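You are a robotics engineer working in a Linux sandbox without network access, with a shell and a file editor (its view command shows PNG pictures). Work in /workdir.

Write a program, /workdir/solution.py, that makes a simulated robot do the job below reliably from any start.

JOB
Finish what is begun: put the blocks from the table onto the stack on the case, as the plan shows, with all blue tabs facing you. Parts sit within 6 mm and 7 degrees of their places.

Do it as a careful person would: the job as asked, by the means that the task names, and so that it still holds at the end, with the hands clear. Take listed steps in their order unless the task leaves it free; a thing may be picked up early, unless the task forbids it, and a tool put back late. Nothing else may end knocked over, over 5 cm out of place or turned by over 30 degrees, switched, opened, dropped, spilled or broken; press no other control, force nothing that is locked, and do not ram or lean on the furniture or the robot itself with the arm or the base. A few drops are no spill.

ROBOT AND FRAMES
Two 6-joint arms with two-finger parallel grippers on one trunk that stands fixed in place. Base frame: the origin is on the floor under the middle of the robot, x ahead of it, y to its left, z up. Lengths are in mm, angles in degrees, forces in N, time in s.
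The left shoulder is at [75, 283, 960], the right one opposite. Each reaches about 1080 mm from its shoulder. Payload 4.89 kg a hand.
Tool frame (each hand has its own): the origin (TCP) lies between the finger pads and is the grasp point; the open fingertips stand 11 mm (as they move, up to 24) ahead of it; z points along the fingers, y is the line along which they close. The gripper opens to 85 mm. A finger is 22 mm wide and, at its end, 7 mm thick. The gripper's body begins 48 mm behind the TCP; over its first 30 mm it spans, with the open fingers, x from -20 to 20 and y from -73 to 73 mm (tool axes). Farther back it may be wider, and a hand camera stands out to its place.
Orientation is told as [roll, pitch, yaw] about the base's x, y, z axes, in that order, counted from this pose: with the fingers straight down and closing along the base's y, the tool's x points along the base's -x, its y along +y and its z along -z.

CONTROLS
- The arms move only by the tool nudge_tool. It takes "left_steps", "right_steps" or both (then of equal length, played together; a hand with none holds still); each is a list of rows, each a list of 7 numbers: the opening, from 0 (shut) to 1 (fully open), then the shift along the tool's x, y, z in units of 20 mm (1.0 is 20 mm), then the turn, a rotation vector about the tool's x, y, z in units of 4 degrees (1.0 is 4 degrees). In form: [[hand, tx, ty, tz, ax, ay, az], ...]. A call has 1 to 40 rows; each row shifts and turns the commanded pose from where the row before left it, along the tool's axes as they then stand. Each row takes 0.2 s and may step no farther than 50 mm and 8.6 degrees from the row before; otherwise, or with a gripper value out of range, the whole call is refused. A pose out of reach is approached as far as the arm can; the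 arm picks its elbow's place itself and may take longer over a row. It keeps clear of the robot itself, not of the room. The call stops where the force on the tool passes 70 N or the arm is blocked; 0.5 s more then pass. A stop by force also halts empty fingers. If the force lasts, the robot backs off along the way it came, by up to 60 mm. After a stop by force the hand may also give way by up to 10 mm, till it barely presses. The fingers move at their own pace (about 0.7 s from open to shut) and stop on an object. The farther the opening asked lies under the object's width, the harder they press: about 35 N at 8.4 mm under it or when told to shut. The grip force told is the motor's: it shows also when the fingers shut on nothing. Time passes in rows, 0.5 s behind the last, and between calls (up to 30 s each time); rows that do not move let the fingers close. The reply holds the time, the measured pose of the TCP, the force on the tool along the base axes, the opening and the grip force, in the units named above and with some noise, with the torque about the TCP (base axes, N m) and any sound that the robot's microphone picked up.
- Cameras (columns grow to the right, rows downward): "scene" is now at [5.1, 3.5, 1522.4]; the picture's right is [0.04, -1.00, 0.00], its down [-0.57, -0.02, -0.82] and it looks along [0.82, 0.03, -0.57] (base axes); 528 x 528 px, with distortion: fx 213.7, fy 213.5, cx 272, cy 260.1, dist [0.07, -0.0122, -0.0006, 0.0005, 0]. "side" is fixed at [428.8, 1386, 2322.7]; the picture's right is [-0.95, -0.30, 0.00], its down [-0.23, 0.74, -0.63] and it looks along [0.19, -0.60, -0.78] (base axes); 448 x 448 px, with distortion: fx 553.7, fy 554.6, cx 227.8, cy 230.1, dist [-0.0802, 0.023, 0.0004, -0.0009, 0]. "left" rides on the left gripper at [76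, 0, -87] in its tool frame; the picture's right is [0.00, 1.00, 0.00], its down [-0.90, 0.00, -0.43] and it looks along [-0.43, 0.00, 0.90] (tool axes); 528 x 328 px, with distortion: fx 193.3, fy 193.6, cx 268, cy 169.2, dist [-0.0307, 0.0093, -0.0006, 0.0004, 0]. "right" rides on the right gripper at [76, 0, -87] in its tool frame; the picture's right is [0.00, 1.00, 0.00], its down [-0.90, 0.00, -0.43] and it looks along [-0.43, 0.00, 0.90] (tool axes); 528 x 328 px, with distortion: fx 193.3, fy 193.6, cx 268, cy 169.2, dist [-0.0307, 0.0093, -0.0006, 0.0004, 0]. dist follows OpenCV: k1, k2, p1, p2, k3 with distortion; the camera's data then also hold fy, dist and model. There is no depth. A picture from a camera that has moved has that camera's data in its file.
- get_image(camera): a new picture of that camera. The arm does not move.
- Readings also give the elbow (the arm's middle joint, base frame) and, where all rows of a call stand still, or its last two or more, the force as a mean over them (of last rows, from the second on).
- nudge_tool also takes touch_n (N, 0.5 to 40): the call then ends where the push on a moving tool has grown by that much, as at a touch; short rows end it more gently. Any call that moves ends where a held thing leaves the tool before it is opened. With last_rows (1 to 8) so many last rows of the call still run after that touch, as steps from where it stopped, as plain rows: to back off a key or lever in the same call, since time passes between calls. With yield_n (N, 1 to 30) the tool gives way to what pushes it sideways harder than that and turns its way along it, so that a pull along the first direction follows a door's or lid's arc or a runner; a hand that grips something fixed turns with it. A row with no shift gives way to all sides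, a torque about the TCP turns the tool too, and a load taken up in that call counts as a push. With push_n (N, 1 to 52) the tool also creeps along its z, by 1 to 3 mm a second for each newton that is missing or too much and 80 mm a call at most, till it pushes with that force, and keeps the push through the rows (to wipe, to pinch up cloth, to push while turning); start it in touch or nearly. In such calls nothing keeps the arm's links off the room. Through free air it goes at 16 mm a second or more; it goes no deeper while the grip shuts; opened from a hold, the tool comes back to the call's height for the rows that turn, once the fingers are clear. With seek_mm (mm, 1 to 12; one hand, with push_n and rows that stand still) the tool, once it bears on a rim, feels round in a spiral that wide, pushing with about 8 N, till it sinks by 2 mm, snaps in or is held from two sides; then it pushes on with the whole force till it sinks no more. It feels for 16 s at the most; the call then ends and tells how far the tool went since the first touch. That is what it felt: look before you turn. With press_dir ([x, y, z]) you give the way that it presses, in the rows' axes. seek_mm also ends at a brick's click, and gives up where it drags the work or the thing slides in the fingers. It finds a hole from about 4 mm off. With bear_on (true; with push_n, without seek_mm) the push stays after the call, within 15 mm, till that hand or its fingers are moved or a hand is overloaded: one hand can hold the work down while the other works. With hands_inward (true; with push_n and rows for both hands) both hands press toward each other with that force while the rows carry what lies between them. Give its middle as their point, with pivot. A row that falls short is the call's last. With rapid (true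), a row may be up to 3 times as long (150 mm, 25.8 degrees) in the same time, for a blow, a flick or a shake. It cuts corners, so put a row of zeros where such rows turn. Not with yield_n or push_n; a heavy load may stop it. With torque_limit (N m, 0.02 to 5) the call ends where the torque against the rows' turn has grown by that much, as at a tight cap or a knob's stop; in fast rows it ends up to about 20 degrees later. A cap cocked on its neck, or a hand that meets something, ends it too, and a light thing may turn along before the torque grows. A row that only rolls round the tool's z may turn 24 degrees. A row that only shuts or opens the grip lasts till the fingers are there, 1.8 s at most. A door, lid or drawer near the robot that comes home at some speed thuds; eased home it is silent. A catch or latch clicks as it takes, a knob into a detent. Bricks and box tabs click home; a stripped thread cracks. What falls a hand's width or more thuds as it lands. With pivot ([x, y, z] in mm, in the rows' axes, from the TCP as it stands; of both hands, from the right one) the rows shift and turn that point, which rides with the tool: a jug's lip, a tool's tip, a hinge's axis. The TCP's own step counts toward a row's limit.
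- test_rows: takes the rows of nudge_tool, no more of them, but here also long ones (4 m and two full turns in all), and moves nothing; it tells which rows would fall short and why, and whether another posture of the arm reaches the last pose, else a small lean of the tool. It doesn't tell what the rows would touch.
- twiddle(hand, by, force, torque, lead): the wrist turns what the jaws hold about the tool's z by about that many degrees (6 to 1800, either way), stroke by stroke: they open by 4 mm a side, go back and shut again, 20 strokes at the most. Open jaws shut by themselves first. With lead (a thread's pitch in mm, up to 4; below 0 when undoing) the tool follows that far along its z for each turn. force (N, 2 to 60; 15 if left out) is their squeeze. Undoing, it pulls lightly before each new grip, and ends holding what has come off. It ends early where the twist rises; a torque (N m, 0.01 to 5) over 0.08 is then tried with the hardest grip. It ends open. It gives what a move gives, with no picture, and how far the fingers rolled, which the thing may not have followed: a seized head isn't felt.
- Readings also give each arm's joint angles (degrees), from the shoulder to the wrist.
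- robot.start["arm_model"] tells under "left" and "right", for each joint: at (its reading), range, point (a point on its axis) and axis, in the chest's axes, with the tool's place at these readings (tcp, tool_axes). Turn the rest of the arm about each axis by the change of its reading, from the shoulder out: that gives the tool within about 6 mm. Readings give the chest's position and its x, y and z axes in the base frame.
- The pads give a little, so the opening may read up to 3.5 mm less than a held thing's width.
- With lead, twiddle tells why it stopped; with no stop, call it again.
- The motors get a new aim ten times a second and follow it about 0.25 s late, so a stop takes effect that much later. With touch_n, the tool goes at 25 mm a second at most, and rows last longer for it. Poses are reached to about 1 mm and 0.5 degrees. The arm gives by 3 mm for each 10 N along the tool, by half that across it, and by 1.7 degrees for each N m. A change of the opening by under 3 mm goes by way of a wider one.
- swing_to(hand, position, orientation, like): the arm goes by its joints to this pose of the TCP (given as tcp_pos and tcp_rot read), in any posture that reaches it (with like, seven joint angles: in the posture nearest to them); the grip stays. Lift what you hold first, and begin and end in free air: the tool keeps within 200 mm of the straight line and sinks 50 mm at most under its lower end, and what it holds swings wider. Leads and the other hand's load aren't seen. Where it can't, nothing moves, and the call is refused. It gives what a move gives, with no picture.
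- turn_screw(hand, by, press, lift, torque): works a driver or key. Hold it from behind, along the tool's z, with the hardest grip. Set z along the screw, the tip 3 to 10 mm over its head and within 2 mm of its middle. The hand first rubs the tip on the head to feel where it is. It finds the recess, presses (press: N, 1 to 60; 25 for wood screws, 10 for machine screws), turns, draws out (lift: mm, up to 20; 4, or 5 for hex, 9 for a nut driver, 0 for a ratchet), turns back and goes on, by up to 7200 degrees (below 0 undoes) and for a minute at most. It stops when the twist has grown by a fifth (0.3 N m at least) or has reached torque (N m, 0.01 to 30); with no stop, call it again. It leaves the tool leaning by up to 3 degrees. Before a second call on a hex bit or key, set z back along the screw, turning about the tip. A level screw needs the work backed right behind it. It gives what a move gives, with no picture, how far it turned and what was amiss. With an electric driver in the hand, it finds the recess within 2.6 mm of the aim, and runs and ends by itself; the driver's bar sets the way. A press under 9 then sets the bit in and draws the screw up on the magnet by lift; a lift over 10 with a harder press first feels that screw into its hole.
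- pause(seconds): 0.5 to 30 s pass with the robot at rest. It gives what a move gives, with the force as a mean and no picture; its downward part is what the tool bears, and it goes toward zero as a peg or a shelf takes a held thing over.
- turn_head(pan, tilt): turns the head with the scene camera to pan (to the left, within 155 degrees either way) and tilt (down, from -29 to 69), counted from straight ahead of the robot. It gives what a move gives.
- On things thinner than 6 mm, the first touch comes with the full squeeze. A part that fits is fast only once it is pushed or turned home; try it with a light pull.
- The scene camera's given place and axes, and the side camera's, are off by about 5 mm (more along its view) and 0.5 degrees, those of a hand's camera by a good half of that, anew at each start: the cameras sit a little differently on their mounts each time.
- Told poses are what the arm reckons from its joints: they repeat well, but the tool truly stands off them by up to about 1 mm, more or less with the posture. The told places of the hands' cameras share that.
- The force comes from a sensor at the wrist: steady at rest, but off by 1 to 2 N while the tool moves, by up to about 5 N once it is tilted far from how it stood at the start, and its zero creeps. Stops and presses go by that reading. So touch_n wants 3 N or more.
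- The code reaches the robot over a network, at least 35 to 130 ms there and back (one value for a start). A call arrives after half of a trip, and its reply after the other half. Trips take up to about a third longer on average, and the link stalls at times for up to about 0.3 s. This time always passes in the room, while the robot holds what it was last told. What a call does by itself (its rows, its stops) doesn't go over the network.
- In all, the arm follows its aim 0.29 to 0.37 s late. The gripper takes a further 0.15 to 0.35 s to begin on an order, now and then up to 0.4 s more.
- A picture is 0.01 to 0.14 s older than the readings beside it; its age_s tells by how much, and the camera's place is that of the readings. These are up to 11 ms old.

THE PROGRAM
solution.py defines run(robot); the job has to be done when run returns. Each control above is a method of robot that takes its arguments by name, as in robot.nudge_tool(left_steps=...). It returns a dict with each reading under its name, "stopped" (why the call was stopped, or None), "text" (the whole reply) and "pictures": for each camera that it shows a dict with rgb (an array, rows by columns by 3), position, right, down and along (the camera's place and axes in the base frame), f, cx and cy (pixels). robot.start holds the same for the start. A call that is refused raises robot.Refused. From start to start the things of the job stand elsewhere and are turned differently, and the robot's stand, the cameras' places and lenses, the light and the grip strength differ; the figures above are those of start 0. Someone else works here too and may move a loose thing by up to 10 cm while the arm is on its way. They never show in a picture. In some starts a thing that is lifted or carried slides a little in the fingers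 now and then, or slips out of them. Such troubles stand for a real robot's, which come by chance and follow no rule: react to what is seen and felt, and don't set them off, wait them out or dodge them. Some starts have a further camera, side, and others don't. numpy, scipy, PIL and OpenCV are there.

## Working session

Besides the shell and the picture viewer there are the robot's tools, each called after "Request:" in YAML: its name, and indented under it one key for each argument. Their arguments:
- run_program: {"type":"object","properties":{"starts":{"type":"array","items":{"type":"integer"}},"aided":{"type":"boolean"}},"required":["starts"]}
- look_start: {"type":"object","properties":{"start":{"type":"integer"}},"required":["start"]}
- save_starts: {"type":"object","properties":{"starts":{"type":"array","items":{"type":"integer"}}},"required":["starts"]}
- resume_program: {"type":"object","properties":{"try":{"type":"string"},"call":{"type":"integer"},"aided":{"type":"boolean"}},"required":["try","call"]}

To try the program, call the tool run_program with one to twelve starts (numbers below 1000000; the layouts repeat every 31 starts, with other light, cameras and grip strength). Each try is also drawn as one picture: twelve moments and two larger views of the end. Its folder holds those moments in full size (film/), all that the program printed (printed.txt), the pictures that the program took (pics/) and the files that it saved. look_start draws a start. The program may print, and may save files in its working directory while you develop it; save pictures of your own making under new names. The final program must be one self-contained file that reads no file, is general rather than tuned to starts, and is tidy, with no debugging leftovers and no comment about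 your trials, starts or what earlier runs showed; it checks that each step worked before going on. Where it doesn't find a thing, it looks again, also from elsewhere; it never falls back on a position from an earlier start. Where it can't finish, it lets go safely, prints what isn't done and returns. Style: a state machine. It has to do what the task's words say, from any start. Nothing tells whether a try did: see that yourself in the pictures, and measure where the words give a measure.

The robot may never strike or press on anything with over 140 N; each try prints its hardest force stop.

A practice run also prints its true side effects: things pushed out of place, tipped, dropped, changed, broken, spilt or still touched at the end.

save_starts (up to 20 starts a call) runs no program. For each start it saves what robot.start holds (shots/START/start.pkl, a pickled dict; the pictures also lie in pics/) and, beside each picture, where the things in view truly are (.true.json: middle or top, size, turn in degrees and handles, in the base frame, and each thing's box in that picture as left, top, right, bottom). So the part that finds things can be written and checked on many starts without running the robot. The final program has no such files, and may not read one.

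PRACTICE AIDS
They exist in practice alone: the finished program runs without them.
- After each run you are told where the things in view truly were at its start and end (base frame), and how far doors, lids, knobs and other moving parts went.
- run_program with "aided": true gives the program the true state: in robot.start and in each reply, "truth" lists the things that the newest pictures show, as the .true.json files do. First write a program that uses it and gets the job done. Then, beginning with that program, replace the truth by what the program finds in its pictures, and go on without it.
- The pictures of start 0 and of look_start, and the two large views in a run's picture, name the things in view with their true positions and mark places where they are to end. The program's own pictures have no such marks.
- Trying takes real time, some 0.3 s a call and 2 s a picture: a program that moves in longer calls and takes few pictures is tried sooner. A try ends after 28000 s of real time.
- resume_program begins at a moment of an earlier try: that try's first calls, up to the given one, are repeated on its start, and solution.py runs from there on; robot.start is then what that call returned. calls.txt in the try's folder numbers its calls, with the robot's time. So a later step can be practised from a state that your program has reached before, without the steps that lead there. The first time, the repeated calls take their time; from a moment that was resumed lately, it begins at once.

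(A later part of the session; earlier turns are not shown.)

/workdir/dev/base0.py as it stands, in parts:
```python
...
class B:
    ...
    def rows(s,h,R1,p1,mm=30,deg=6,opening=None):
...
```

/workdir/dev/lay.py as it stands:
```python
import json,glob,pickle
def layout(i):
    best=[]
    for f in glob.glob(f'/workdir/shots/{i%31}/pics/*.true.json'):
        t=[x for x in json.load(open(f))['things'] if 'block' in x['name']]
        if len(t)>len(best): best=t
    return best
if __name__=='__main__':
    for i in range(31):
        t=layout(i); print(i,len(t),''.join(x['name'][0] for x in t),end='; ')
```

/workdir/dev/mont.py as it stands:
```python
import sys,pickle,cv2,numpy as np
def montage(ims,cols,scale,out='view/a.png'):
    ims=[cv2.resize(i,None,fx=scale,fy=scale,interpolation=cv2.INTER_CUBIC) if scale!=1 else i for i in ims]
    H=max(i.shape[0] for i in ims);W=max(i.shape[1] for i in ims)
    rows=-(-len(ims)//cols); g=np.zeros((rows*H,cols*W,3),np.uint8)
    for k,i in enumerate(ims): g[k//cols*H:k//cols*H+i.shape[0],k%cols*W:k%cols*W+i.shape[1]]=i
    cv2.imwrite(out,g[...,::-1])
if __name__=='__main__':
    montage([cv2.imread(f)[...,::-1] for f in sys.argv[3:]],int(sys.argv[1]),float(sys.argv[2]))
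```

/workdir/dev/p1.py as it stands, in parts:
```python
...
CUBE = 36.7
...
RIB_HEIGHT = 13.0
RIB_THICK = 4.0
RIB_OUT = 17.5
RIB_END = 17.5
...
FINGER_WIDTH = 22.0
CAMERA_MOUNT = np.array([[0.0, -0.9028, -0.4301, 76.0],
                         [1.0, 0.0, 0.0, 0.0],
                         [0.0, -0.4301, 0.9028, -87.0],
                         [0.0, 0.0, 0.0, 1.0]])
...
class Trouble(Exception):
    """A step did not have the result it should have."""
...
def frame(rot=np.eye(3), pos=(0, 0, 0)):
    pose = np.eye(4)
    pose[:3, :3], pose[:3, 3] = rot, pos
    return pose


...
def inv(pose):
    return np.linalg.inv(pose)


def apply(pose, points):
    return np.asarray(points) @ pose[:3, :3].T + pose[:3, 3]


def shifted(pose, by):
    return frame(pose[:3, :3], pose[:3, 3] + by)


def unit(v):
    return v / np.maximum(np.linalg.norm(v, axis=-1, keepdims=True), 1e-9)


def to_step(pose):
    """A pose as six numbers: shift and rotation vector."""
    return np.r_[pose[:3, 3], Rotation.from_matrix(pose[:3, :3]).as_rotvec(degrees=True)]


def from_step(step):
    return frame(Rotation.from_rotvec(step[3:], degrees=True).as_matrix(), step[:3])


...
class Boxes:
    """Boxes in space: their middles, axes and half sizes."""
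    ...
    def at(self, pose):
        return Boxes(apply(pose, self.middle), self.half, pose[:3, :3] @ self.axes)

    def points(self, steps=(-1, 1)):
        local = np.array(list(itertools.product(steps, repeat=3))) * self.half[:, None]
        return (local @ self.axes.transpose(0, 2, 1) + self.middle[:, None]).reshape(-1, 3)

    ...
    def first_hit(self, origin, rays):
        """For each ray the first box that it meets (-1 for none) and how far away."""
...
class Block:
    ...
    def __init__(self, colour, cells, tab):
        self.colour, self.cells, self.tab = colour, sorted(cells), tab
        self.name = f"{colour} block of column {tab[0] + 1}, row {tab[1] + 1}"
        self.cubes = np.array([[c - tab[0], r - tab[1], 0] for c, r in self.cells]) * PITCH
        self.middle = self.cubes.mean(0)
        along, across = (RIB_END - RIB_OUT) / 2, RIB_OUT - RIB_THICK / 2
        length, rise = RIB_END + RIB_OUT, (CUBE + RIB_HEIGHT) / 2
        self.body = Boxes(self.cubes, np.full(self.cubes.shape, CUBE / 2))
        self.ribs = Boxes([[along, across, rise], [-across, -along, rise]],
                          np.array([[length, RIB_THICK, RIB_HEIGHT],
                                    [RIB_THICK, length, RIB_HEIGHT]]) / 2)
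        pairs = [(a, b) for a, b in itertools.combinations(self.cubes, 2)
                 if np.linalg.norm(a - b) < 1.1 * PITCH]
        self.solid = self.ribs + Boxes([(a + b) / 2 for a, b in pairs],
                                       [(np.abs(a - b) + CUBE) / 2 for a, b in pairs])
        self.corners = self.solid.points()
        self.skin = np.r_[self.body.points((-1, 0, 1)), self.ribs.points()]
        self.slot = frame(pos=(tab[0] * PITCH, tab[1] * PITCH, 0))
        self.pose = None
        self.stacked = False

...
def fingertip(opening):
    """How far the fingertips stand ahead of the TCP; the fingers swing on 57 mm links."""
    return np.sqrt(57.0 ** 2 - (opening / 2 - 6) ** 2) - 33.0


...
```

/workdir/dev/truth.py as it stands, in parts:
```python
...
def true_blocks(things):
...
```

View /workdir/view/a.png

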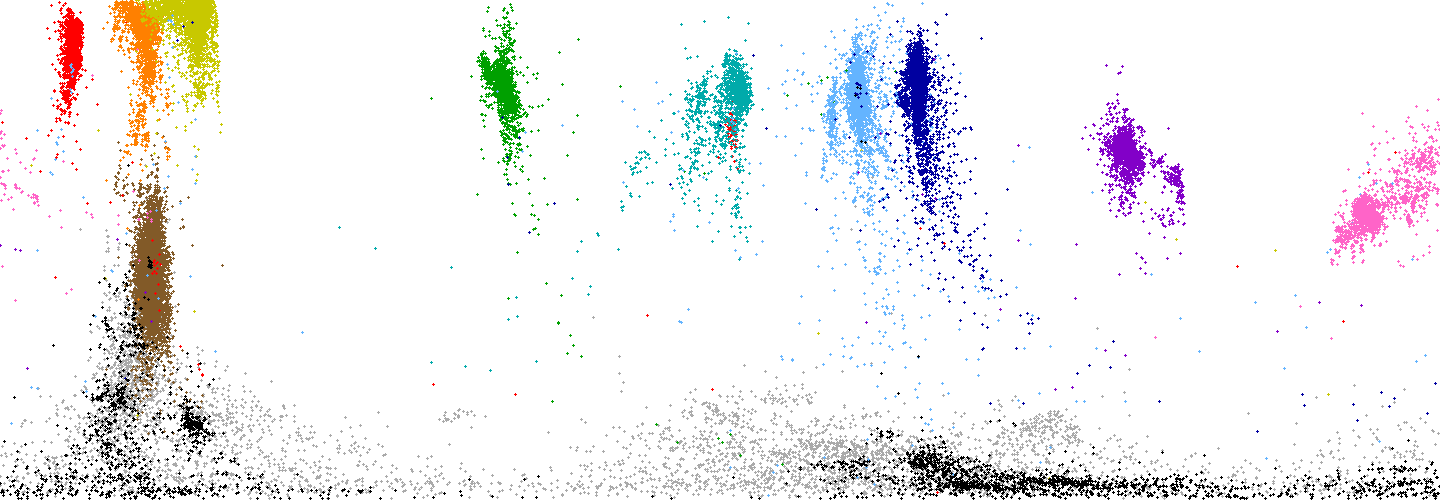

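```bash
cd /workdir; cat > dev/p2.py <<'E'


# ---------------------------------------------------------------- seeing

# Ranges of hue (degrees) and saturation, and the least brightness.
PALETTE = {
    "red": (-1, 16, 0.62, 2, 0.15), "orange": (17, 33, 0.72, 2, 0.2),
    "yellow": (30, 55, 0.72, 2, 0.15), "green": (90, 138, 0.42, 2, 0.08),
    "teal": (144, 187, 0.42, 2, 0.1), "blue": (213, 250, 0.38, 2, 0.06),
    "purple": (255, 300, 0.36, 2, 0.1), "pink": (312, 359, 0.3, 0.85, 0.15),
    "white": (-200, 200, -1, 0.24, 0.28), "tab": (189, 213, 0.38, 2, 0.1),
    "wood": (17, 38, 0.24, 0.7, 0.3),
}
BLOCK_COLOURS = list(PALETTE)[:9]
EDGE_RADIUS = 1.2
PAD_THICK = 7.0


def finger_outlines(opening):
    """Corners of the convex parts of the fingers that the hand camera sees."""
    tip, inner = fingertip(opening), opening / 2
    parts = [(11.5, [(inner, tip), (inner + 7.5, tip), (inner, tip - 40), (inner + 7.5, tip - 40)]),
             (10.5, [(inner + 7, tip - 9), (inner + 14, tip - 12), (inner + 16, tip - 42),
                     (inner + 2, tip - 42)]),
             (19.5, [(inner, tip - 41), (inner + 14, tip - 41), (21, -72), (5, -72)]),
             (13.5, [(inner + 8, tip - 41), (inner + 31, tip - 44), (inner + 34, tip - 52),
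                     (70, -72), (20, -72)]),
             (19.5, [(0, -60), (24, -60), (24, -72), (0, -72)])]
    return [np.array([(x, side * y, z) for y, z in outline for x in (-half, half)])
            for half, outline in parts for side in (-1, 1)]


class View:
    """A picture of a hand camera, with the place it was taken from."""

    def __init__(self, picture, tool, mount, opening):
        self.rgb = cv2.GaussianBlur(np.asarray(picture["rgb"], np.float32) / 255, (0, 0), 0.6)
        self.hsv = cv2.cvtColor(self.rgb, cv2.COLOR_RGB2HSV)
        self.focal = np.array([picture["f"], picture.get("fy", picture["f"])])
        self.centre = np.array([picture["cx"], picture["cy"]]) + PIXEL_ORIGIN
        self.lens = np.array(picture.get("dist", np.zeros(5)), float)
        self.tool, self.opening = tool, opening
        self.shares = {}
        self.set_mount(mount)

    def set_mount(self, mount):
        self.pose = self.tool @ mount
        self.eye = self.pose[:3, 3]
        self.usable = np.ones(self.rgb.shape[:2], np.float32)
        for outline in finger_outlines(self.opening):
            self.hide(apply(self.tool, outline))

    def hide(self, corners):
        """Leave the part of the picture that these points span out of account."""
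        if ((corners - self.eye) @ self.pose[:3, 2]).min() > 10:
            hull = cv2.convexHull(self.project(corners).round().astype(np.int32))
            cv2.fillConvexPoly(self.usable, hull, 0)

    def project(self, points):
        local = (points - self.eye) @ self.pose[:3, :3]
        x, y = np.clip(local[:, :2] / np.maximum(local[:, 2:], 1e-3), -3, 3).T
        k1, k2, p1, p2, k3 = self.lens
        r2 = np.minimum(x * x + y * y, 3.5)
        gain = 1 + r2 * (k1 + r2 * (k2 + r2 * k3))
        return np.c_[x * gain + 2 * p1 * x * y + p2 * (r2 + 2 * x * x),
                     y * gain + 2 * p2 * x * y + p1 * (r2 + 2 * y * y)] * self.focal + self.centre

    def flatten(self, pixels):
        """Pixels as points one unit ahead of an ideal camera."""
        bent = ((pixels - self.centre) / self.focal).reshape(-1, 1, 2)
        return cv2.undistortPoints(bent, np.eye(3), self.lens)[:, 0]

    def rays(self, flat):
        return unit(np.c_[flat, np.ones(len(flat))]) @ self.pose[:3, :3].T

    def share(self, colour):
        """For each pixel, from 0 to 1, how well it has this colour."""
        if colour not in self.shares:
            hue, saturation, value = self.hsv.transpose(2, 0, 1)
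            if colour == "finger":
                margins = [(0.45 - value) / 0.15]
            else:
                first, last, pale, vivid, dark = PALETTE[colour]
                off = np.abs((hue - (first + last) / 2 + 180) % 360 - 180)
                margins = [((last - first) / 2 - off) / 5, (saturation - pale) / 0.14,
                           (vivid - saturation) / 0.14, (value - dark) / 0.05]
            self.shares[colour] = np.prod(np.clip(np.array(margins) + 0.5, 0, 1), 0, np.float32)
        return self.shares[colour]


def sample(image, pixels):
    """The image's values at these pixels; zero outside."""
    spots = pixels.reshape(len(pixels), -1, 2).astype(np.float32)
    return cv2.remap(image, spots, None, cv2.INTER_LINEAR).reshape(pixels.shape[:-1] + image.shape[2:])


class Model:
    """Coloured boxes that move as one, with points along their edges."""

    def __init__(self, parts):
        """parts: (colour, boxes to take edges from, boxes that fill it, edge radius)."""
        self.solid, self.colours, rows, tints = Boxes(), [], [], []
        for colour, boxes, filling, radius in parts:
            self.solid += filling
            self.colours += [colour] * len(filling)
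            for middle, half, axes in zip(boxes.middle, boxes.half - radius, boxes.axes):
                for k, a, b in itertools.product(range(3), (-1, 1), (-1, 1)):
                    one, two = a * axes[:, k - 1], b * axes[:, k - 2]
                    edge = middle + one * half[k - 1] + two * half[k - 2]
                    count = max(1, round(half[k] / 2.2))
                    for t in (np.arange(count) - (count - 1) / 2) * 1.8 * half[k] / count:
                        rows.append(np.r_[edge + t * axes[:, k], one, two, radius])
                        tints.append(colour)
        self.edges, self.tints, self.colours = np.array(rows), np.array(tints), np.array(self.colours)

    @staticmethod
    def of(*placed):
        """The model of blocks, each given with its pose in the model's frame."""
        parts = []
        for block, pose in placed:
            parts += [("tab", block.ribs.at(pose), block.ribs.at(pose), RIB_RADIUS),
                      (block.colour, block.body.at(pose), block.filling.at(pose), EDGE_RADIUS)]
        return Model(parts)

    def seen(self, view, pose, others, rays):
        """The colour that each ray meets ("" for none, "other" for other boxes), and how far."""
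        hit, depth = (self.solid.at(pose) + others).first_hit(view.eye, rays)
        return np.r_[self.colours, ["other"] * len(others), [""]][hit], depth

    def match(self, view, pose, others, reach):
        """Find the visible edges in a picture, within so many pixels of where the pose puts them.

        Returns, for each point, the pixels it moves with each of the pose's six steps,
        the pixels it has to move, and how distinct the edge is (0 to 1)."""
        rot, radius = pose[:3, :3], self.edges[:, 9:]
        point = apply(pose, self.edges[:, :3])
        one, two = self.edges[:, 3:6] @ rot.T, self.edges[:, 6:9] @ rot.T
        ray = unit(point - view.eye)
        facing = -np.c_[(ray * one).sum(1), (ray * two).sum(1)]
        crease = facing.min(1) > 0.03
        across = unit(np.cross(ray, np.cross(one, two)))
        across *= np.sign((across * (one + two)).sum(1, keepdims=True) + 1e-9)
        point += radius * np.where(crease[:, None], (one + two) / np.sqrt(2), across)
        pixel = view.project(point)
        keep = np.flatnonzero((facing.max(1) > 0.05) & (sample(view.usable, pixel) > 0.99))
        if not len(keep):
            return np.zeros((0, 6)), np.zeros(0), np.zeros(0)
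        point, across, pixel, crease, tint = (a[keep] for a in (point, across, pixel, crease, self.tints))
        along = unit(view.project(point + np.cross(one, two)[keep]) - pixel)
        normal = along[:, ::-1] * [1, -1]
        scale = ((view.project(point + across) - pixel) * normal).sum(1)
        normal, scale = normal * np.sign(scale)[:, None], np.abs(scale) + 1e-6

        away, beside = np.linalg.norm(point - view.eye, axis=1), across * (0.5 + 1.6 / scale)[:, None]
        inner, inner_depth = self.seen(view, pose, others, unit(point - beside - view.eye))
        outer, outer_depth = self.seen(view, pose, others, unit(point + beside - view.eye))
        depth = self.seen(view, pose, others, unit(point - view.eye))[1]
        valid = (inner == tint) & (depth > away - 2.5) & (crease == (outer == tint))
        for side in (-4, 4):
            valid &= sample(view.usable, pixel + side * normal) > 0.99

        offsets = np.arange(-reach - 3, reach + 3.1, 0.5)
        line = pixel[:, None] + offsets[:, None] * normal[:, None]
        profile = np.mean([sample(view.rgb, line + t * along[:, None] * np.maximum(scale, 0.6)[:, None, None])
                           for t in (-1.6, -0.8, 0, 0.8, 1.6)], 0)
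        slope = np.linalg.norm(profile[:, 2:] - profile[:, :-2], axis=2)
        slope *= np.minimum(sample(view.usable, line[:, 2:]), sample(view.usable, line[:, :-2])) > 0.99
        own = np.zeros(line.shape[:2])
        for colour in set(tint):
            own[tint == colour] = sample(view.share(colour), line[tint == colour])
        inside, outside = own[:, 2:-10], own[:, 10:-2]
        before, here, after = slope[:, 4:-6], slope[:, 5:-5], slope[:, 6:-4]
        distinct = (here ** 2 / (here ** 2 + 0.025 ** 2) * ((here >= before) & (here > after))
                    * (0.2 + 0.8 * inside) * (1 - 0.6 * np.abs(outside - crease[:, None])))
        best = (distinct * here ** 0.3 * np.exp(-(offsets[6:-6] / reach) ** 2)).argmax(1)
        before, here, after, distinct = (a[np.arange(len(best)), best]
                                         for a in (before, here, after, distinct))
        shift = offsets[6 + best] + 0.25 * (after - before) / np.maximum(2 * here - before - after, 1e-6)
        push = across @ rot * scale[:, None]
        rates = np.c_[push, np.radians(np.cross(apply(inv(pose), point), push))]
        return rates[valid], np.clip(shift, -reach - 1, reach + 1)[valid], distinct[valid]

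    def fit(self, views, pose, others=Boxes(), reaches=(8, 5, 3, 2, 2), freedom=20.0):
        """Move the pose until the edges lie on those of the pictures.

        freedom tells how far each of the six steps may be expected to go.  Returns the
        pose and the part of the edge points that then have an edge under them."""
        start, stiffness = pose, np.diag(np.ones(6) / np.square(freedom))
        support = 0.0
        for reach in reaches:
            found = [self.match(view, pose, others, reach) for view in views]
            rates, shift, distinct = (np.concatenate(a) for a in zip(*found))
            if len(shift) < 15:
                return pose, 0.0
            step, gone = np.zeros(6), to_step(inv(start) @ pose)
            for spread in (1.0, 0.6, 0.35, 0.25, 0.25):
                weight = distinct / (1 + ((shift - rates @ step) / (spread * reach)) ** 2) ** 2
                weighted = rates.T * weight / reach
                step = np.linalg.solve(weighted @ rates + stiffness, weighted @ shift - stiffness @ gone)
            pose = pose @ from_step(step)
            support = np.mean(np.minimum(distinct / 0.3, 1) * np.exp(-(shift - rates @ step) ** 2))
        return pose, support

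    def overlap(self, views, pose, others=Boxes()):
        """How well the colours in the pictures fill this pose's outline and no more (0 to 1)."""
        colours = sorted(set(self.colours))
        both, either = np.zeros(len(colours)), np.full(len(colours), 10.0)
        for view in views:
            corners = view.project(apply(pose, self.solid.points()))
            low, high = corners.min(0), corners.max(0)
            low, high = low - 0.12 * (high - low), high + 0.12 * (high - low)
            pixels = low + (high - low) * SCATTER
            pixels = pixels[sample(view.usable, pixels) > 0.99]
            if len(pixels):
                shown = self.seen(view, pose, others, view.rays(view.flatten(pixels)))[0]
                for i, colour in enumerate(colours):
                    share = sample(view.share(colour), pixels) * (shown != "other")
                    both[i] += share[shown == colour].sum()
                    either[i] += np.maximum(share, shown == colour).sum()
        weight = np.where(np.array(colours) == "tab", 3, 1)
        return (weight @ both) / (weight @ either)


SCATTER = np.outer(np.arange(700), [0.7548777, 0.5698403]) % 1


def find_mount(views):
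    """Where a camera sits on its hand, from the finger pads in its pictures."""
    inner, tip = views[0].opening / 2, fingertip(views[0].opening)
    pads = Boxes([(0, side * (inner + PAD_THICK / 2), tip - 18.5) for side in (-1, 1)],
                 [(FINGER_WIDTH / 2, PAD_THICK / 2, 18.5)] * 2)
    model = Model([("finger", pads, pads, 0.0)])
    x, y, z = model.edges[:, :3].T
    outline = (z > tip - 1) | ((x < 0) & (np.abs(y) < inner + 1) & (z > tip - 35))
    model.edges, model.tints = model.edges[outline], model.tints[outline]
    fits = [(model.fit([view], view.tool, reaches=(12, 8, 4, 2, 2), freedom=[5, 5, 5, 0.01, 0.01, 0.01]), view)
            for view in views]
    return [(to_step(inv(view.tool) @ pose)[:3], support) for (pose, support), view in fits]
E
python3 - <<'E'
s=open('/workdir/dev/p1.py').read()
s=s.replace('''        self.solid = self.ribs + Boxes([(a + b) / 2 for a, b in pairs],
                                       [(np.abs(a - b) + CUBE) / 2 for a, b in pairs])
''','''        self.filling = Boxes([(a + b) / 2 for a, b in pairs],
                             [(np.abs(a - b) + CUBE) / 2 for a, b in pairs])
        self.solid = self.ribs + self.filling
''')
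open('/workdir/dev/p1.py','w').write(s)
s=open('/workdir/dev/p2.py').read()
s=s.replace("EDGE_RADIUS = 1.2\n","EDGE_RADIUS = 1.2\nRIB_RADIUS = 0.5\nPIXEL_ORIGIN = 0.0\n")
open('/workdir/dev/p2.py','w').write(s)
E
cat > dev/lib.py <<'E'
import sys,time,glob,pickle,os
sys.path.insert(0,'/workdir/dev')
exec(''.join(open(f'/workdir/dev/{n}.py').read() for n in ('p1','p2','p3','p4','truth') if os.path.exists(f'/workdir/dev/{n}.py')))
from lay import layout
from mont import montage
np.set_printoptions(precision=2,suppress=True,linewidth=200)
def draw(view,items,scale=2,others=None):
    im=(view.rgb*255).astype(np.uint8).copy()
    im=cv2.resize(im,None,fx=scale,fy=scale,interpolation=cv2.INTER_CUBIC)
    u=cv2.resize(view.usable,None,fx=scale,fy=scale)
    cs,_=cv2.findContours((u<0.5).astype(np.uint8),cv2.RETR_LIST,cv2.CHAIN_APPROX_NONE); cv2.drawContours(im,cs,-1,(255,0,255),1)
    for bx in items:
        P=bx.points().reshape(-1,8,3)
        for p in P:
            q=((view.project(p)+0.5)*scale-0.5)
            for i in range(8):
                for k in (1,2,4):
                    if i&k==0:
                        mid=(p[i]+p[i|k])/2; d=np.linalg.norm(mid-view.eye)
                        if bx.first_hit(view.eye,unit(mid-view.eye)[None])[1][0]>d-1:
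                            cv2.line(im,tuple((q[i]*16).astype(int).tolist()),tuple((q[i|k]*16).astype(int).tolist()),(255,255,0),1,cv2.LINE_AA,4)
    return im
E
cat > dev/t7.py <<'E'
exec(open('dev/lib.py').read())
A=[]
for f in sorted(glob.glob('runs/00[78]*/log.pkl')):
    L=pickle.load(open(f,'rb'))
    for side in ('left','right'):
        V=[View(l['picture'],l['pose'],CAMERA_MOUNT,l['opening']) for l in L if l['tag']=='survey' and l['side']==side]
        for v in V: v.usable[:]=1
        print(f[5:16],side,*[f"{s} {q:.2f}" for s,q in find_mount(V)])
for i in range(40):
    s=pickle.load(open(f'shots/{i}/start.pkl','rb'))
    for h in ('left','right'):
        v=View(s['pictures'][h],np.eye(4),CAMERA_MOUNT,s[h+'_opening']); v.usable[:]=1
        m,q=find_mount([v])[0]; A.append(np.r_[m,q])
A=np.array(A); print(A.mean(0),A.std(0),A.min(0),A.max(0))
ims=[]
for l in [L[0],L[8],L[12],L[14]]:
    v=View(l['picture'],l['pose'],CAMERA_MOUNT,l['opening']); ims.append(draw(v,[],2)[300:])
montage(ims,2,0.85)
E
python3 dev/t7.py
```

```text
007_start0/ left [-1.51  2.38 -0.47] 0.81 [-1.62  2.4  -0.79] 0.84 [-1.66  2.39 -0.3 ] 0.90 [-1.47  2.44 -0.14] 0.80
007_start0/ right [ 1.24 -1.95 -2.6 ] 0.88 [ 1.29 -2.02 -2.6 ] 0.86 [ 1.22 -1.95 -2.49] 0.84 [ 1.34 -1.99 -2.72] 0.87
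008_start15 left [-0.82 -0.26  5.26] 0.81 [-0.88 -0.22  5.74] 0.82 [-0.88 -0.2   5.38] 0.86 [-0.83 -0.2   5.65] 0.86
008_start15 right [-1.58 -2.6  -3.2 ] 0.85 [-1.56 -2.67 -3.39] 0.86 [-1.62 -2.64 -3.26] 0.93 [-1.59 -2.64 -3.4 ] 0.76
008_start16 left [ 2.4  -2.51 -3.92] 0.73 [ 2.45 -2.34 -4.52] 0.85 [ 2.41 -2.32 -4.51] 0.85 [ 2.51 -2.38 -4.44] 0.84
008_start16 right [ 0.13 -0.06  0.94] 0.86 [ 0.13 -0.1   0.94] 0.89 [ 0.12 -0.11  0.8 ] 0.84 [ 0.13 -0.07  0.89] 0.80
008_start18 left [-1.65  0.35  2.49] 0.62 [ 0.77  1.62 -0.69] 0.80 [ 0.77  1.6  -1.53] 0.76 [ 1.01  1.7  -1.07] 0.79
008_start18 right [-0.31  1.25  1.68] 0.85 [-0.44  1.25  1.45] 0.83 [-0.44  1.26  1.43] 0.81 [-0.04  1.16  1.59] 0.75
008_start3/ left [-0.38 -1.49  3.52] 0.86 [-0.34 -1.42  4.1 ] 0.83 [-0.33 -1.43  3.69] 0.86 [-0.29 -1.42  3.79] 0.81
008_start3/ right [-0.56  1.09 -1.01] 0.92 [-0.52  1.   -1.26] 0.86 [-0.5   0.98 -1.34] 0.86 [-0.54  1.01 -1.36] 0.76
008_start33 left [-1.58 -1.53  3.23] 0.87 [-1.59 -1.51  3.18] 0.85 [-1.63 -1.53  2.99] 0.84 [-1.57 -1.52  3.17] 0.91
008_start33 right [ 4.45  3.03 -1.38] 0.85 [ 4.41  3.02 -1.29] 0.91 [ 4.4   3.02 -1.4 ] 0.85 [ 4.45  3.03 -1.26] 0.84
008_start39 left [-1.24  1.12 -1.79] 0.80 [-1.25  1.18 -2.04] 0.85 [-1.24  1.17 -2.  ] 0.91 [-1.25  1.17 -2.04] 0.93
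008_start39 right [-0.23 -3.31  2.68] 0.88 [-0.22 -3.31  2.47] 0.84 [-0.2  -3.32  2.6 ] 0.85 [-0.16 -3.31  2.72] 0.83
[ 0.54 -0.15 -0.85  0.84] [2.16 1.72 2.96 0.05] [-3.91 -3.98 -7.47  0.6 ] [6.79 3.57 5.57 0.92]
```

View /workdir/view/a.png

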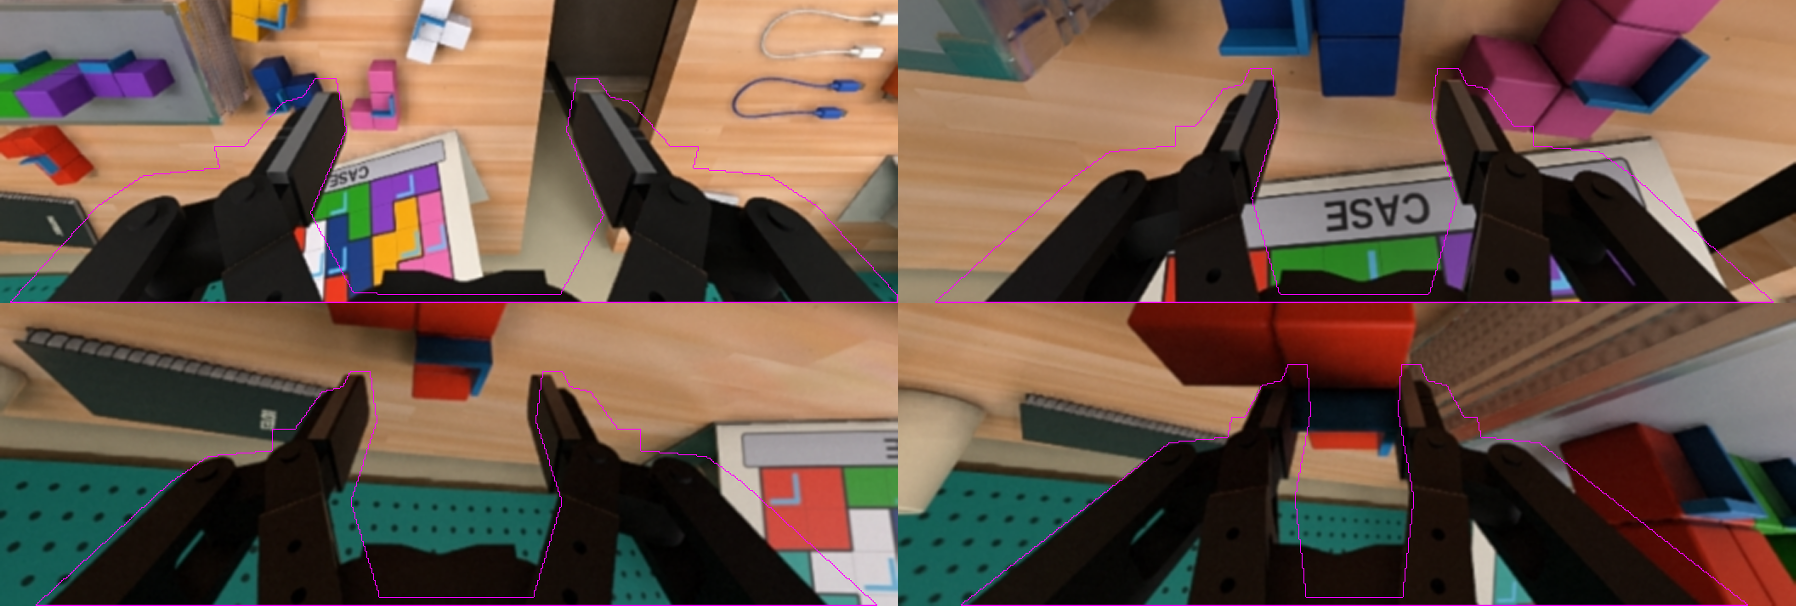

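```bash
cd /workdir; python3 - <<'E'
s=open('dev/p2.py').read()
a=s.index("    fits = [(model.fit([view], view.tool")
s=s[:a]+'''    shifts = []
    for view in views:
        view.usable[:] = 1
        pose, support = model.fit([view], view.tool, reaches=(14, 8, 4, 2, 2),
                                  freedom=[5, 5, 5, 0.01, 0.01, 0.01])
        if support > 0.6:
            shifts.append((inv(view.tool) @ pose)[:3, 3])
    if not shifts:
        raise Trouble("a hand camera does not show its fingers")
    return shifted(inv(views[0].tool) @ views[0].pose, -np.median(shifts, axis=0))
'''
s=s.replace("inner, tip = views[0].opening / 2, fingertip","inner, tip = views[0].opening / 2 + PAD_OUT, fingertip").replace("PAD_THICK = 7.0","PAD_THICK = 7.0\nPAD_OUT = 0.35")
s=s.replace("(19.5, [(0, -60), (24, -60), (24, -72), (0, -72)])","(19.5, [(0, -50), (24, -50), (24, -72), (0, -72)])").replace("(19.5, [(inner, tip - 41), (inner + 14, tip - 41), (21, -72), (5, -72)])","(14.0, [(inner, tip - 41), (inner + 14, tip - 41), (21, -72), (8, -72)])")
open('dev/p2.py','w').write(s)
E
cat >> dev/lib.py <<'E'
def load_runs(pat='runs/00[78]*/log.pkl'):
    out=[]
    for f in sorted(glob.glob(pat)):
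        L=pickle.load(open(f,'rb'))
        for side in ('left','right'):
            m=find_mount([View(l['picture'],l['pose'],CAMERA_MOUNT,l['opening']) for l in L if l['tag']=='survey' and l['side']==side])
            for l in L:
                if l['side']==side: l['mount']=m; l['view']=View(l['picture'],l['pose'],m,l['opening']); l['run']=f[5:16]
        out.append(L)
    return out
E
cat > dev/t8.py <<'E'
exec(open('dev/lib.py').read())
R=load_runs()
H=[l for L in R for l in L if l['tag'] in('hover',)]
def ev(show=False):
    E=[];Q=[];RM=[];ims=[]
    for l in H:
        B=true_blocks(l['things']); b=min(B[3:],key=lambda b:np.linalg.norm(b.pose[:3,3]-apply(l['pose'],[0,0,80])))
        m=Model.of((b,np.eye(4))); v=l['view']
        p,q=m.fit([v],b.pose)
        r,s,d=m.match(v,p,Boxes(),2); RM.append(np.average(np.minimum(s*s,1),weights=d)**.5)
        e=to_step(inv(b.pose)@p); Rt=l['pose'][:3,:3].T@b.pose[:3,:3]
        E.append(np.r_[Rt@e[:3],Rt@e[3:]]);Q.append(q)
        if show and len(ims)<8: ims.append(draw(v,[b.solid.at(p)],3)[200:720,560:1060])
    if show: montage(ims,4,0.95)
    E=np.array(E); return f"{E.mean(0)} {E.std(0)} q {np.mean(Q):.4f} {min(Q):.2f} rms {np.mean(RM):.4f}"
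t=time.time();print(len(H),ev(True),time.time()-t)
for k,vals in dict(EDGE_RADIUS=(0.5,2),RIB_HEIGHT=(12,14),RIB_THICK=(3.5,4.5,5),RIB_OUT=(16.8,18.2),RIB_END=(16.5,18.3),CUBE=(36.3,37.1),RIB_RADIUS=(0,1)).items():
    o=globals()[k]
    for x in vals:
        globals()[k]=x; print(k,x,ev())
    globals()[k]=o
E
python3 dev/t8.py
```

```text
52 [-0.1  -0.04  1.32  0.18 -0.37 -0.02] [0.7  0.53 0.84 0.58 0.72 0.47] q 0.7897 0.57 rms 0.4485 1.6807186603546143
EDGE_RADIUS 0.5 [-0.34 -0.07  1.99  0.25 -0.32 -0.  ] [0.77 0.52 0.91 0.63 0.79 0.49] q 0.7613 0.57 rms 0.4885
EDGE_RADIUS 2 [ 0.16 -0.06  0.59  0.18 -0.45  0.02] [0.75 0.55 0.8  0.58 0.69 0.56] q 0.8070 0.62 rms 0.4140
RIB_HEIGHT 12 [-0.11 -0.05  1.73  0.21 -0.21 -0.01] [0.72 0.53 0.84 0.7  0.84 0.48] q 0.7731 0.56 rms 0.4730
RIB_HEIGHT 14 [-0.08 -0.05  0.94  0.16 -0.55 -0.02] [0.73 0.53 0.81 0.54 0.67 0.48] q 0.7929 0.57 rms 0.4421
RIB_THICK 3.5 [-0.07 -0.06  1.37  0.18 -0.34 -0.02] [0.73 0.53 0.84 0.73 0.81 0.49] q 0.7584 0.54 rms 0.4896
RIB_THICK 4.5 [-0.1  -0.03  1.3   0.12 -0.43 -0.01] [0.71 0.54 0.84 0.6  0.62 0.5 ] q 0.8053 0.59 rms 0.4202
RIB_THICK 5 [-0.1  -0.02  1.35  0.08 -0.48 -0.03] [0.73 0.54 0.92 0.82 0.66 0.52] q 0.7902 0.60 rms 0.4447
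RIB_OUT 16.8 [-0.09 -0.    1.36  0.13 -0.72 -0.01] [0.69 0.59 1.   1.43 0.72 0.6 ] q 0.7565 0.59 rms 0.4929
RIB_OUT 18.2 [-0.19 -0.1   1.35  0.18 -0.08  0.05] [0.74 0.55 0.8  1.33 1.03 0.56] q 0.7624 0.61 rms 0.4809
RIB_END 16.5 [-0.07 -0.05  1.32  0.23 -0.41 -0.01] [0.74 0.53 0.87 0.61 0.72 0.48] q 0.7741 0.56 rms 0.4629
RIB_END 18.3 [-0.15 -0.08  1.4   0.26 -0.4   0.02] [0.77 0.54 0.84 0.64 0.77 0.58] q 0.7842 0.58 rms 0.4540
CUBE 36.3 [ 0.3  -0.03  0.37  0.17 -0.23 -0.04] [0.67 0.54 0.76 0.58 0.59 0.42] q 0.8121 0.69 rms 0.4088
CUBE 37.1 [-0.44 -0.07  2.23  0.18 -0.46 -0.01] [0.75 0.57 0.86 0.74 0.78 0.51] q 0.7627 0.57 rms 0.4881
RIB_RADIUS 0 [-0.11 -0.05  1.33  0.14 -0.34 -0.01] [0.7  0.53 0.85 0.57 0.68 0.48] q 0.7945 0.58 rms 0.4340
RIB_RADIUS 1 [-0.09 -0.04  1.33  0.15 -0.41 -0.03] [0.7  0.53 0.76 0.61 0.81 0.48] q 0.7839 0.54 rms 0.4603
```

View /workdir/view/a.png

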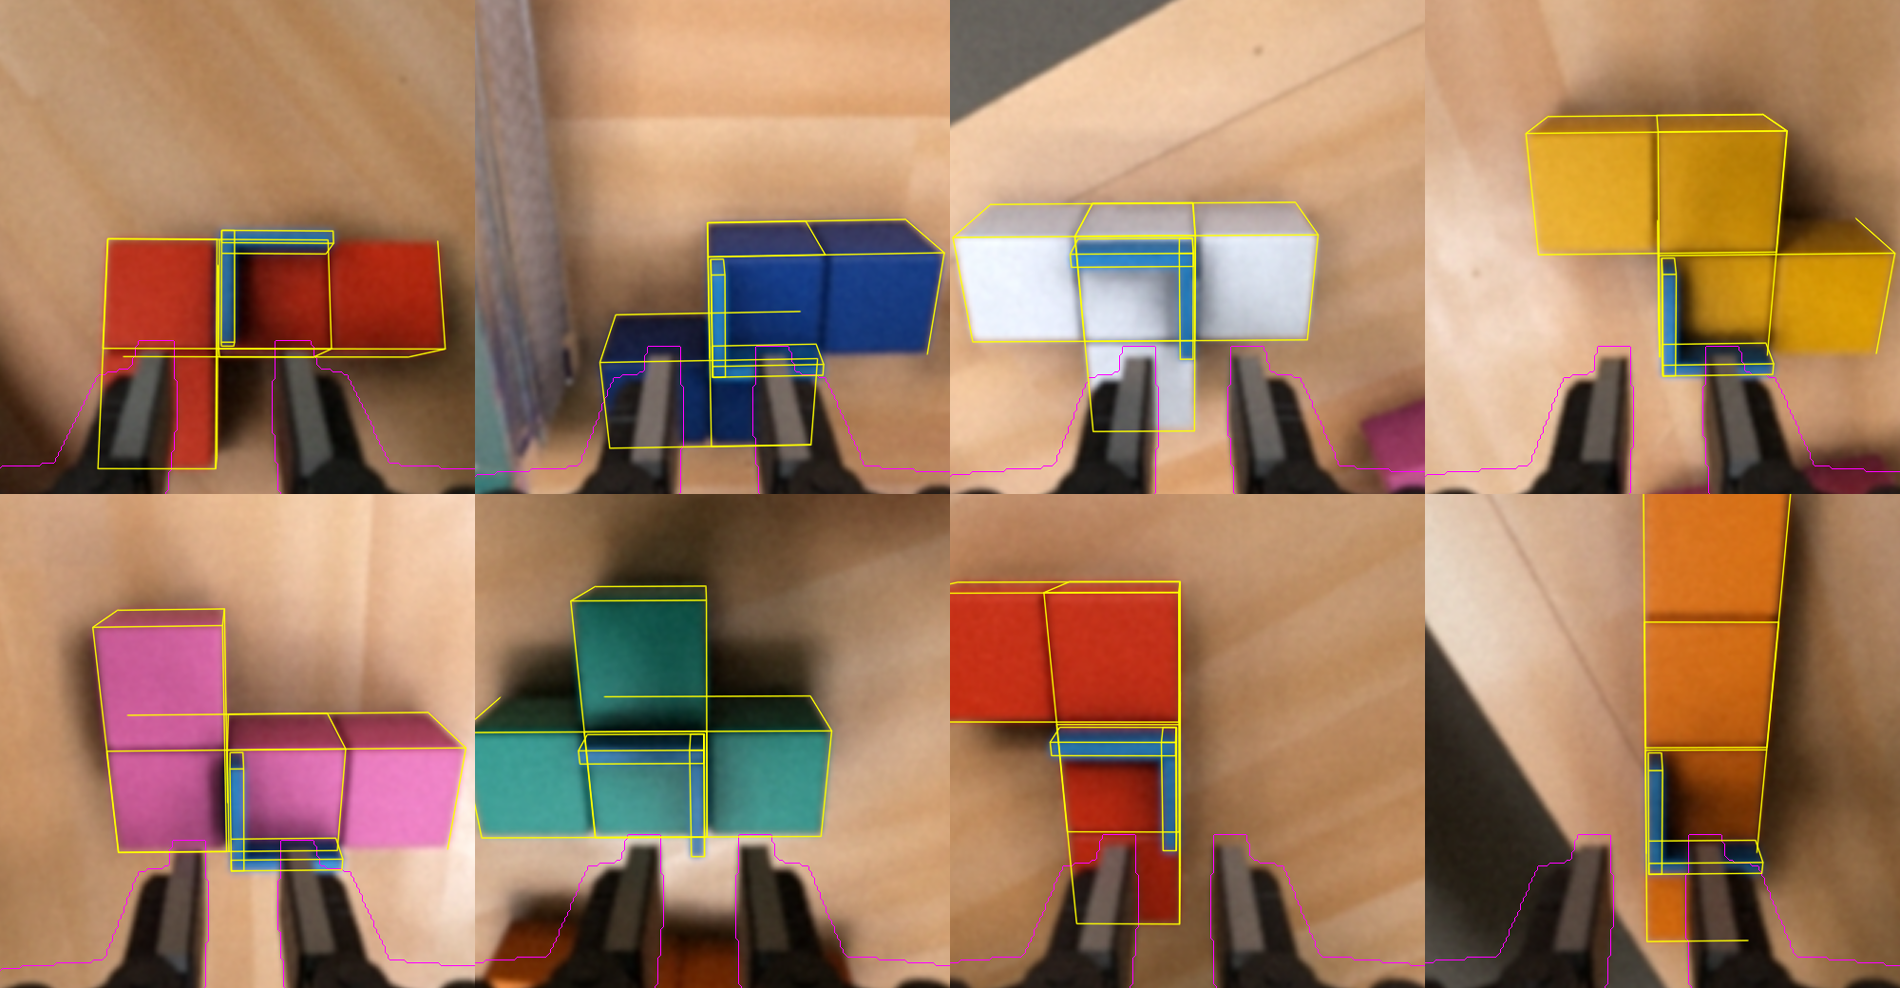

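```bash
cd /workdir; cat > dev/t9.py <<'E'
exec(open('dev/lib.py').read())
R=load_runs()
def padmodel(op,W,th,out,dt=0):
    inner,tip=op/2+out,fingertip(op)+dt
    pads = Boxes([(0, side * (inner + th / 2), tip - 18.5) for side in (-1, 1)],[(W / 2, th / 2, 18.5)] * 2)
    model = Model([("finger", pads, pads, 0.0)])
    x, y, z = model.edges[:, :3].T
    outline = (z > tip - 1) | ((x < 0) & (np.abs(y) < inner + 1) & (z > tip - 35))
    model.edges, model.tints = model.edges[outline], model.tints[outline]
    return model
for tag,sel in (('open',lambda l:l['tag']=='survey'),('60',lambda l:l['tag'] in('hover','laid') and 55<l['opening']<70),('18',lambda l:l['tag']=='hover' and l['opening']<25)):
  for W in (17,18,19,20,22):
    E=[];RM=[]
    for L in R:
        for l in L:
            if sel(l):
                v=l['view']; v.usable[:]=1; m=padmodel(l['opening'],W,7,0.35)
                p,q=m.fit([v],v.tool,reaches=(5,3,2,2),freedom=[5,5,5,.01,.01,.01])
                r,s,d=m.match(v,p,Boxes(),2); RM.append([np.average(np.minimum(s*s,1),weights=d)**.5,q]); E.append((inv(v.tool)@p)[:3,3])
    print(tag,W,np.median(E,0),np.std(E,0),np.mean(RM,0).round(3).tolist())
ims=[]
for l in [R[0][2],R[2][3],R[1][12]]:
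    v=l['view']; v.usable[:]=1
    ims.append(draw(v,[padmodel(l['opening'],22,7,.35).solid.at(v.tool)],6)[1080:1680,(880 if l['opening']>50 else 1300):][:,:600])
montage(ims,3,1)
E
python3 dev/t9.py
```

```text
open 17 [-2.47 -0.    0.1 ] [0.07 0.03 0.34] [0.226, 0.833]
open 18 [-1.96 -0.    0.2 ] [0.11 0.05 0.23] [0.385, 0.832]
open 19 [-1.42 -0.    0.3 ] [0.08 0.04 0.21] [0.25, 0.928]
open 20 [-1.06  0.   -0.11] [0.08 0.03 0.25] [0.279, 0.917]
open 22 [-0.    0.    0.09] [0.07 0.04 0.23] [0.223, 0.847]
60 17 [-2.67 -0.02  0.47] [0.75 0.17 0.54] [0.227, 0.807]
60 18 [-2.16 -0.01  0.62] [0.46 0.12 0.31] [0.314, 0.805]
60 19 [-1.56 -0.02  0.88] [0.22 0.09 0.21] [0.242, 0.908]
60 20 [-1.36 -0.03  0.42] [0.21 0.07 0.34] [0.177, 0.931]
60 22 [-0.36 -0.    0.39] [0.71 0.13 0.44] [0.225, 0.813]
18 17 [-0.51 -0.05  1.37] [0.53 0.22 0.8 ] [0.442, 0.807]
18 18 [-0.86 -0.01  1.24] [0.53 0.17 0.84] [0.356, 0.86]
18 19 [-1.12 -0.01  0.82] [0.5  0.14 0.82] [0.294, 0.89]
18 20 [-1.34 -0.02  0.29] [0.47 0.12 0.8 ] [0.257, 0.907]
18 22 [-1.36 -0.01 -0.46] [0.73 0.11 1.01] [0.278, 0.895]
```

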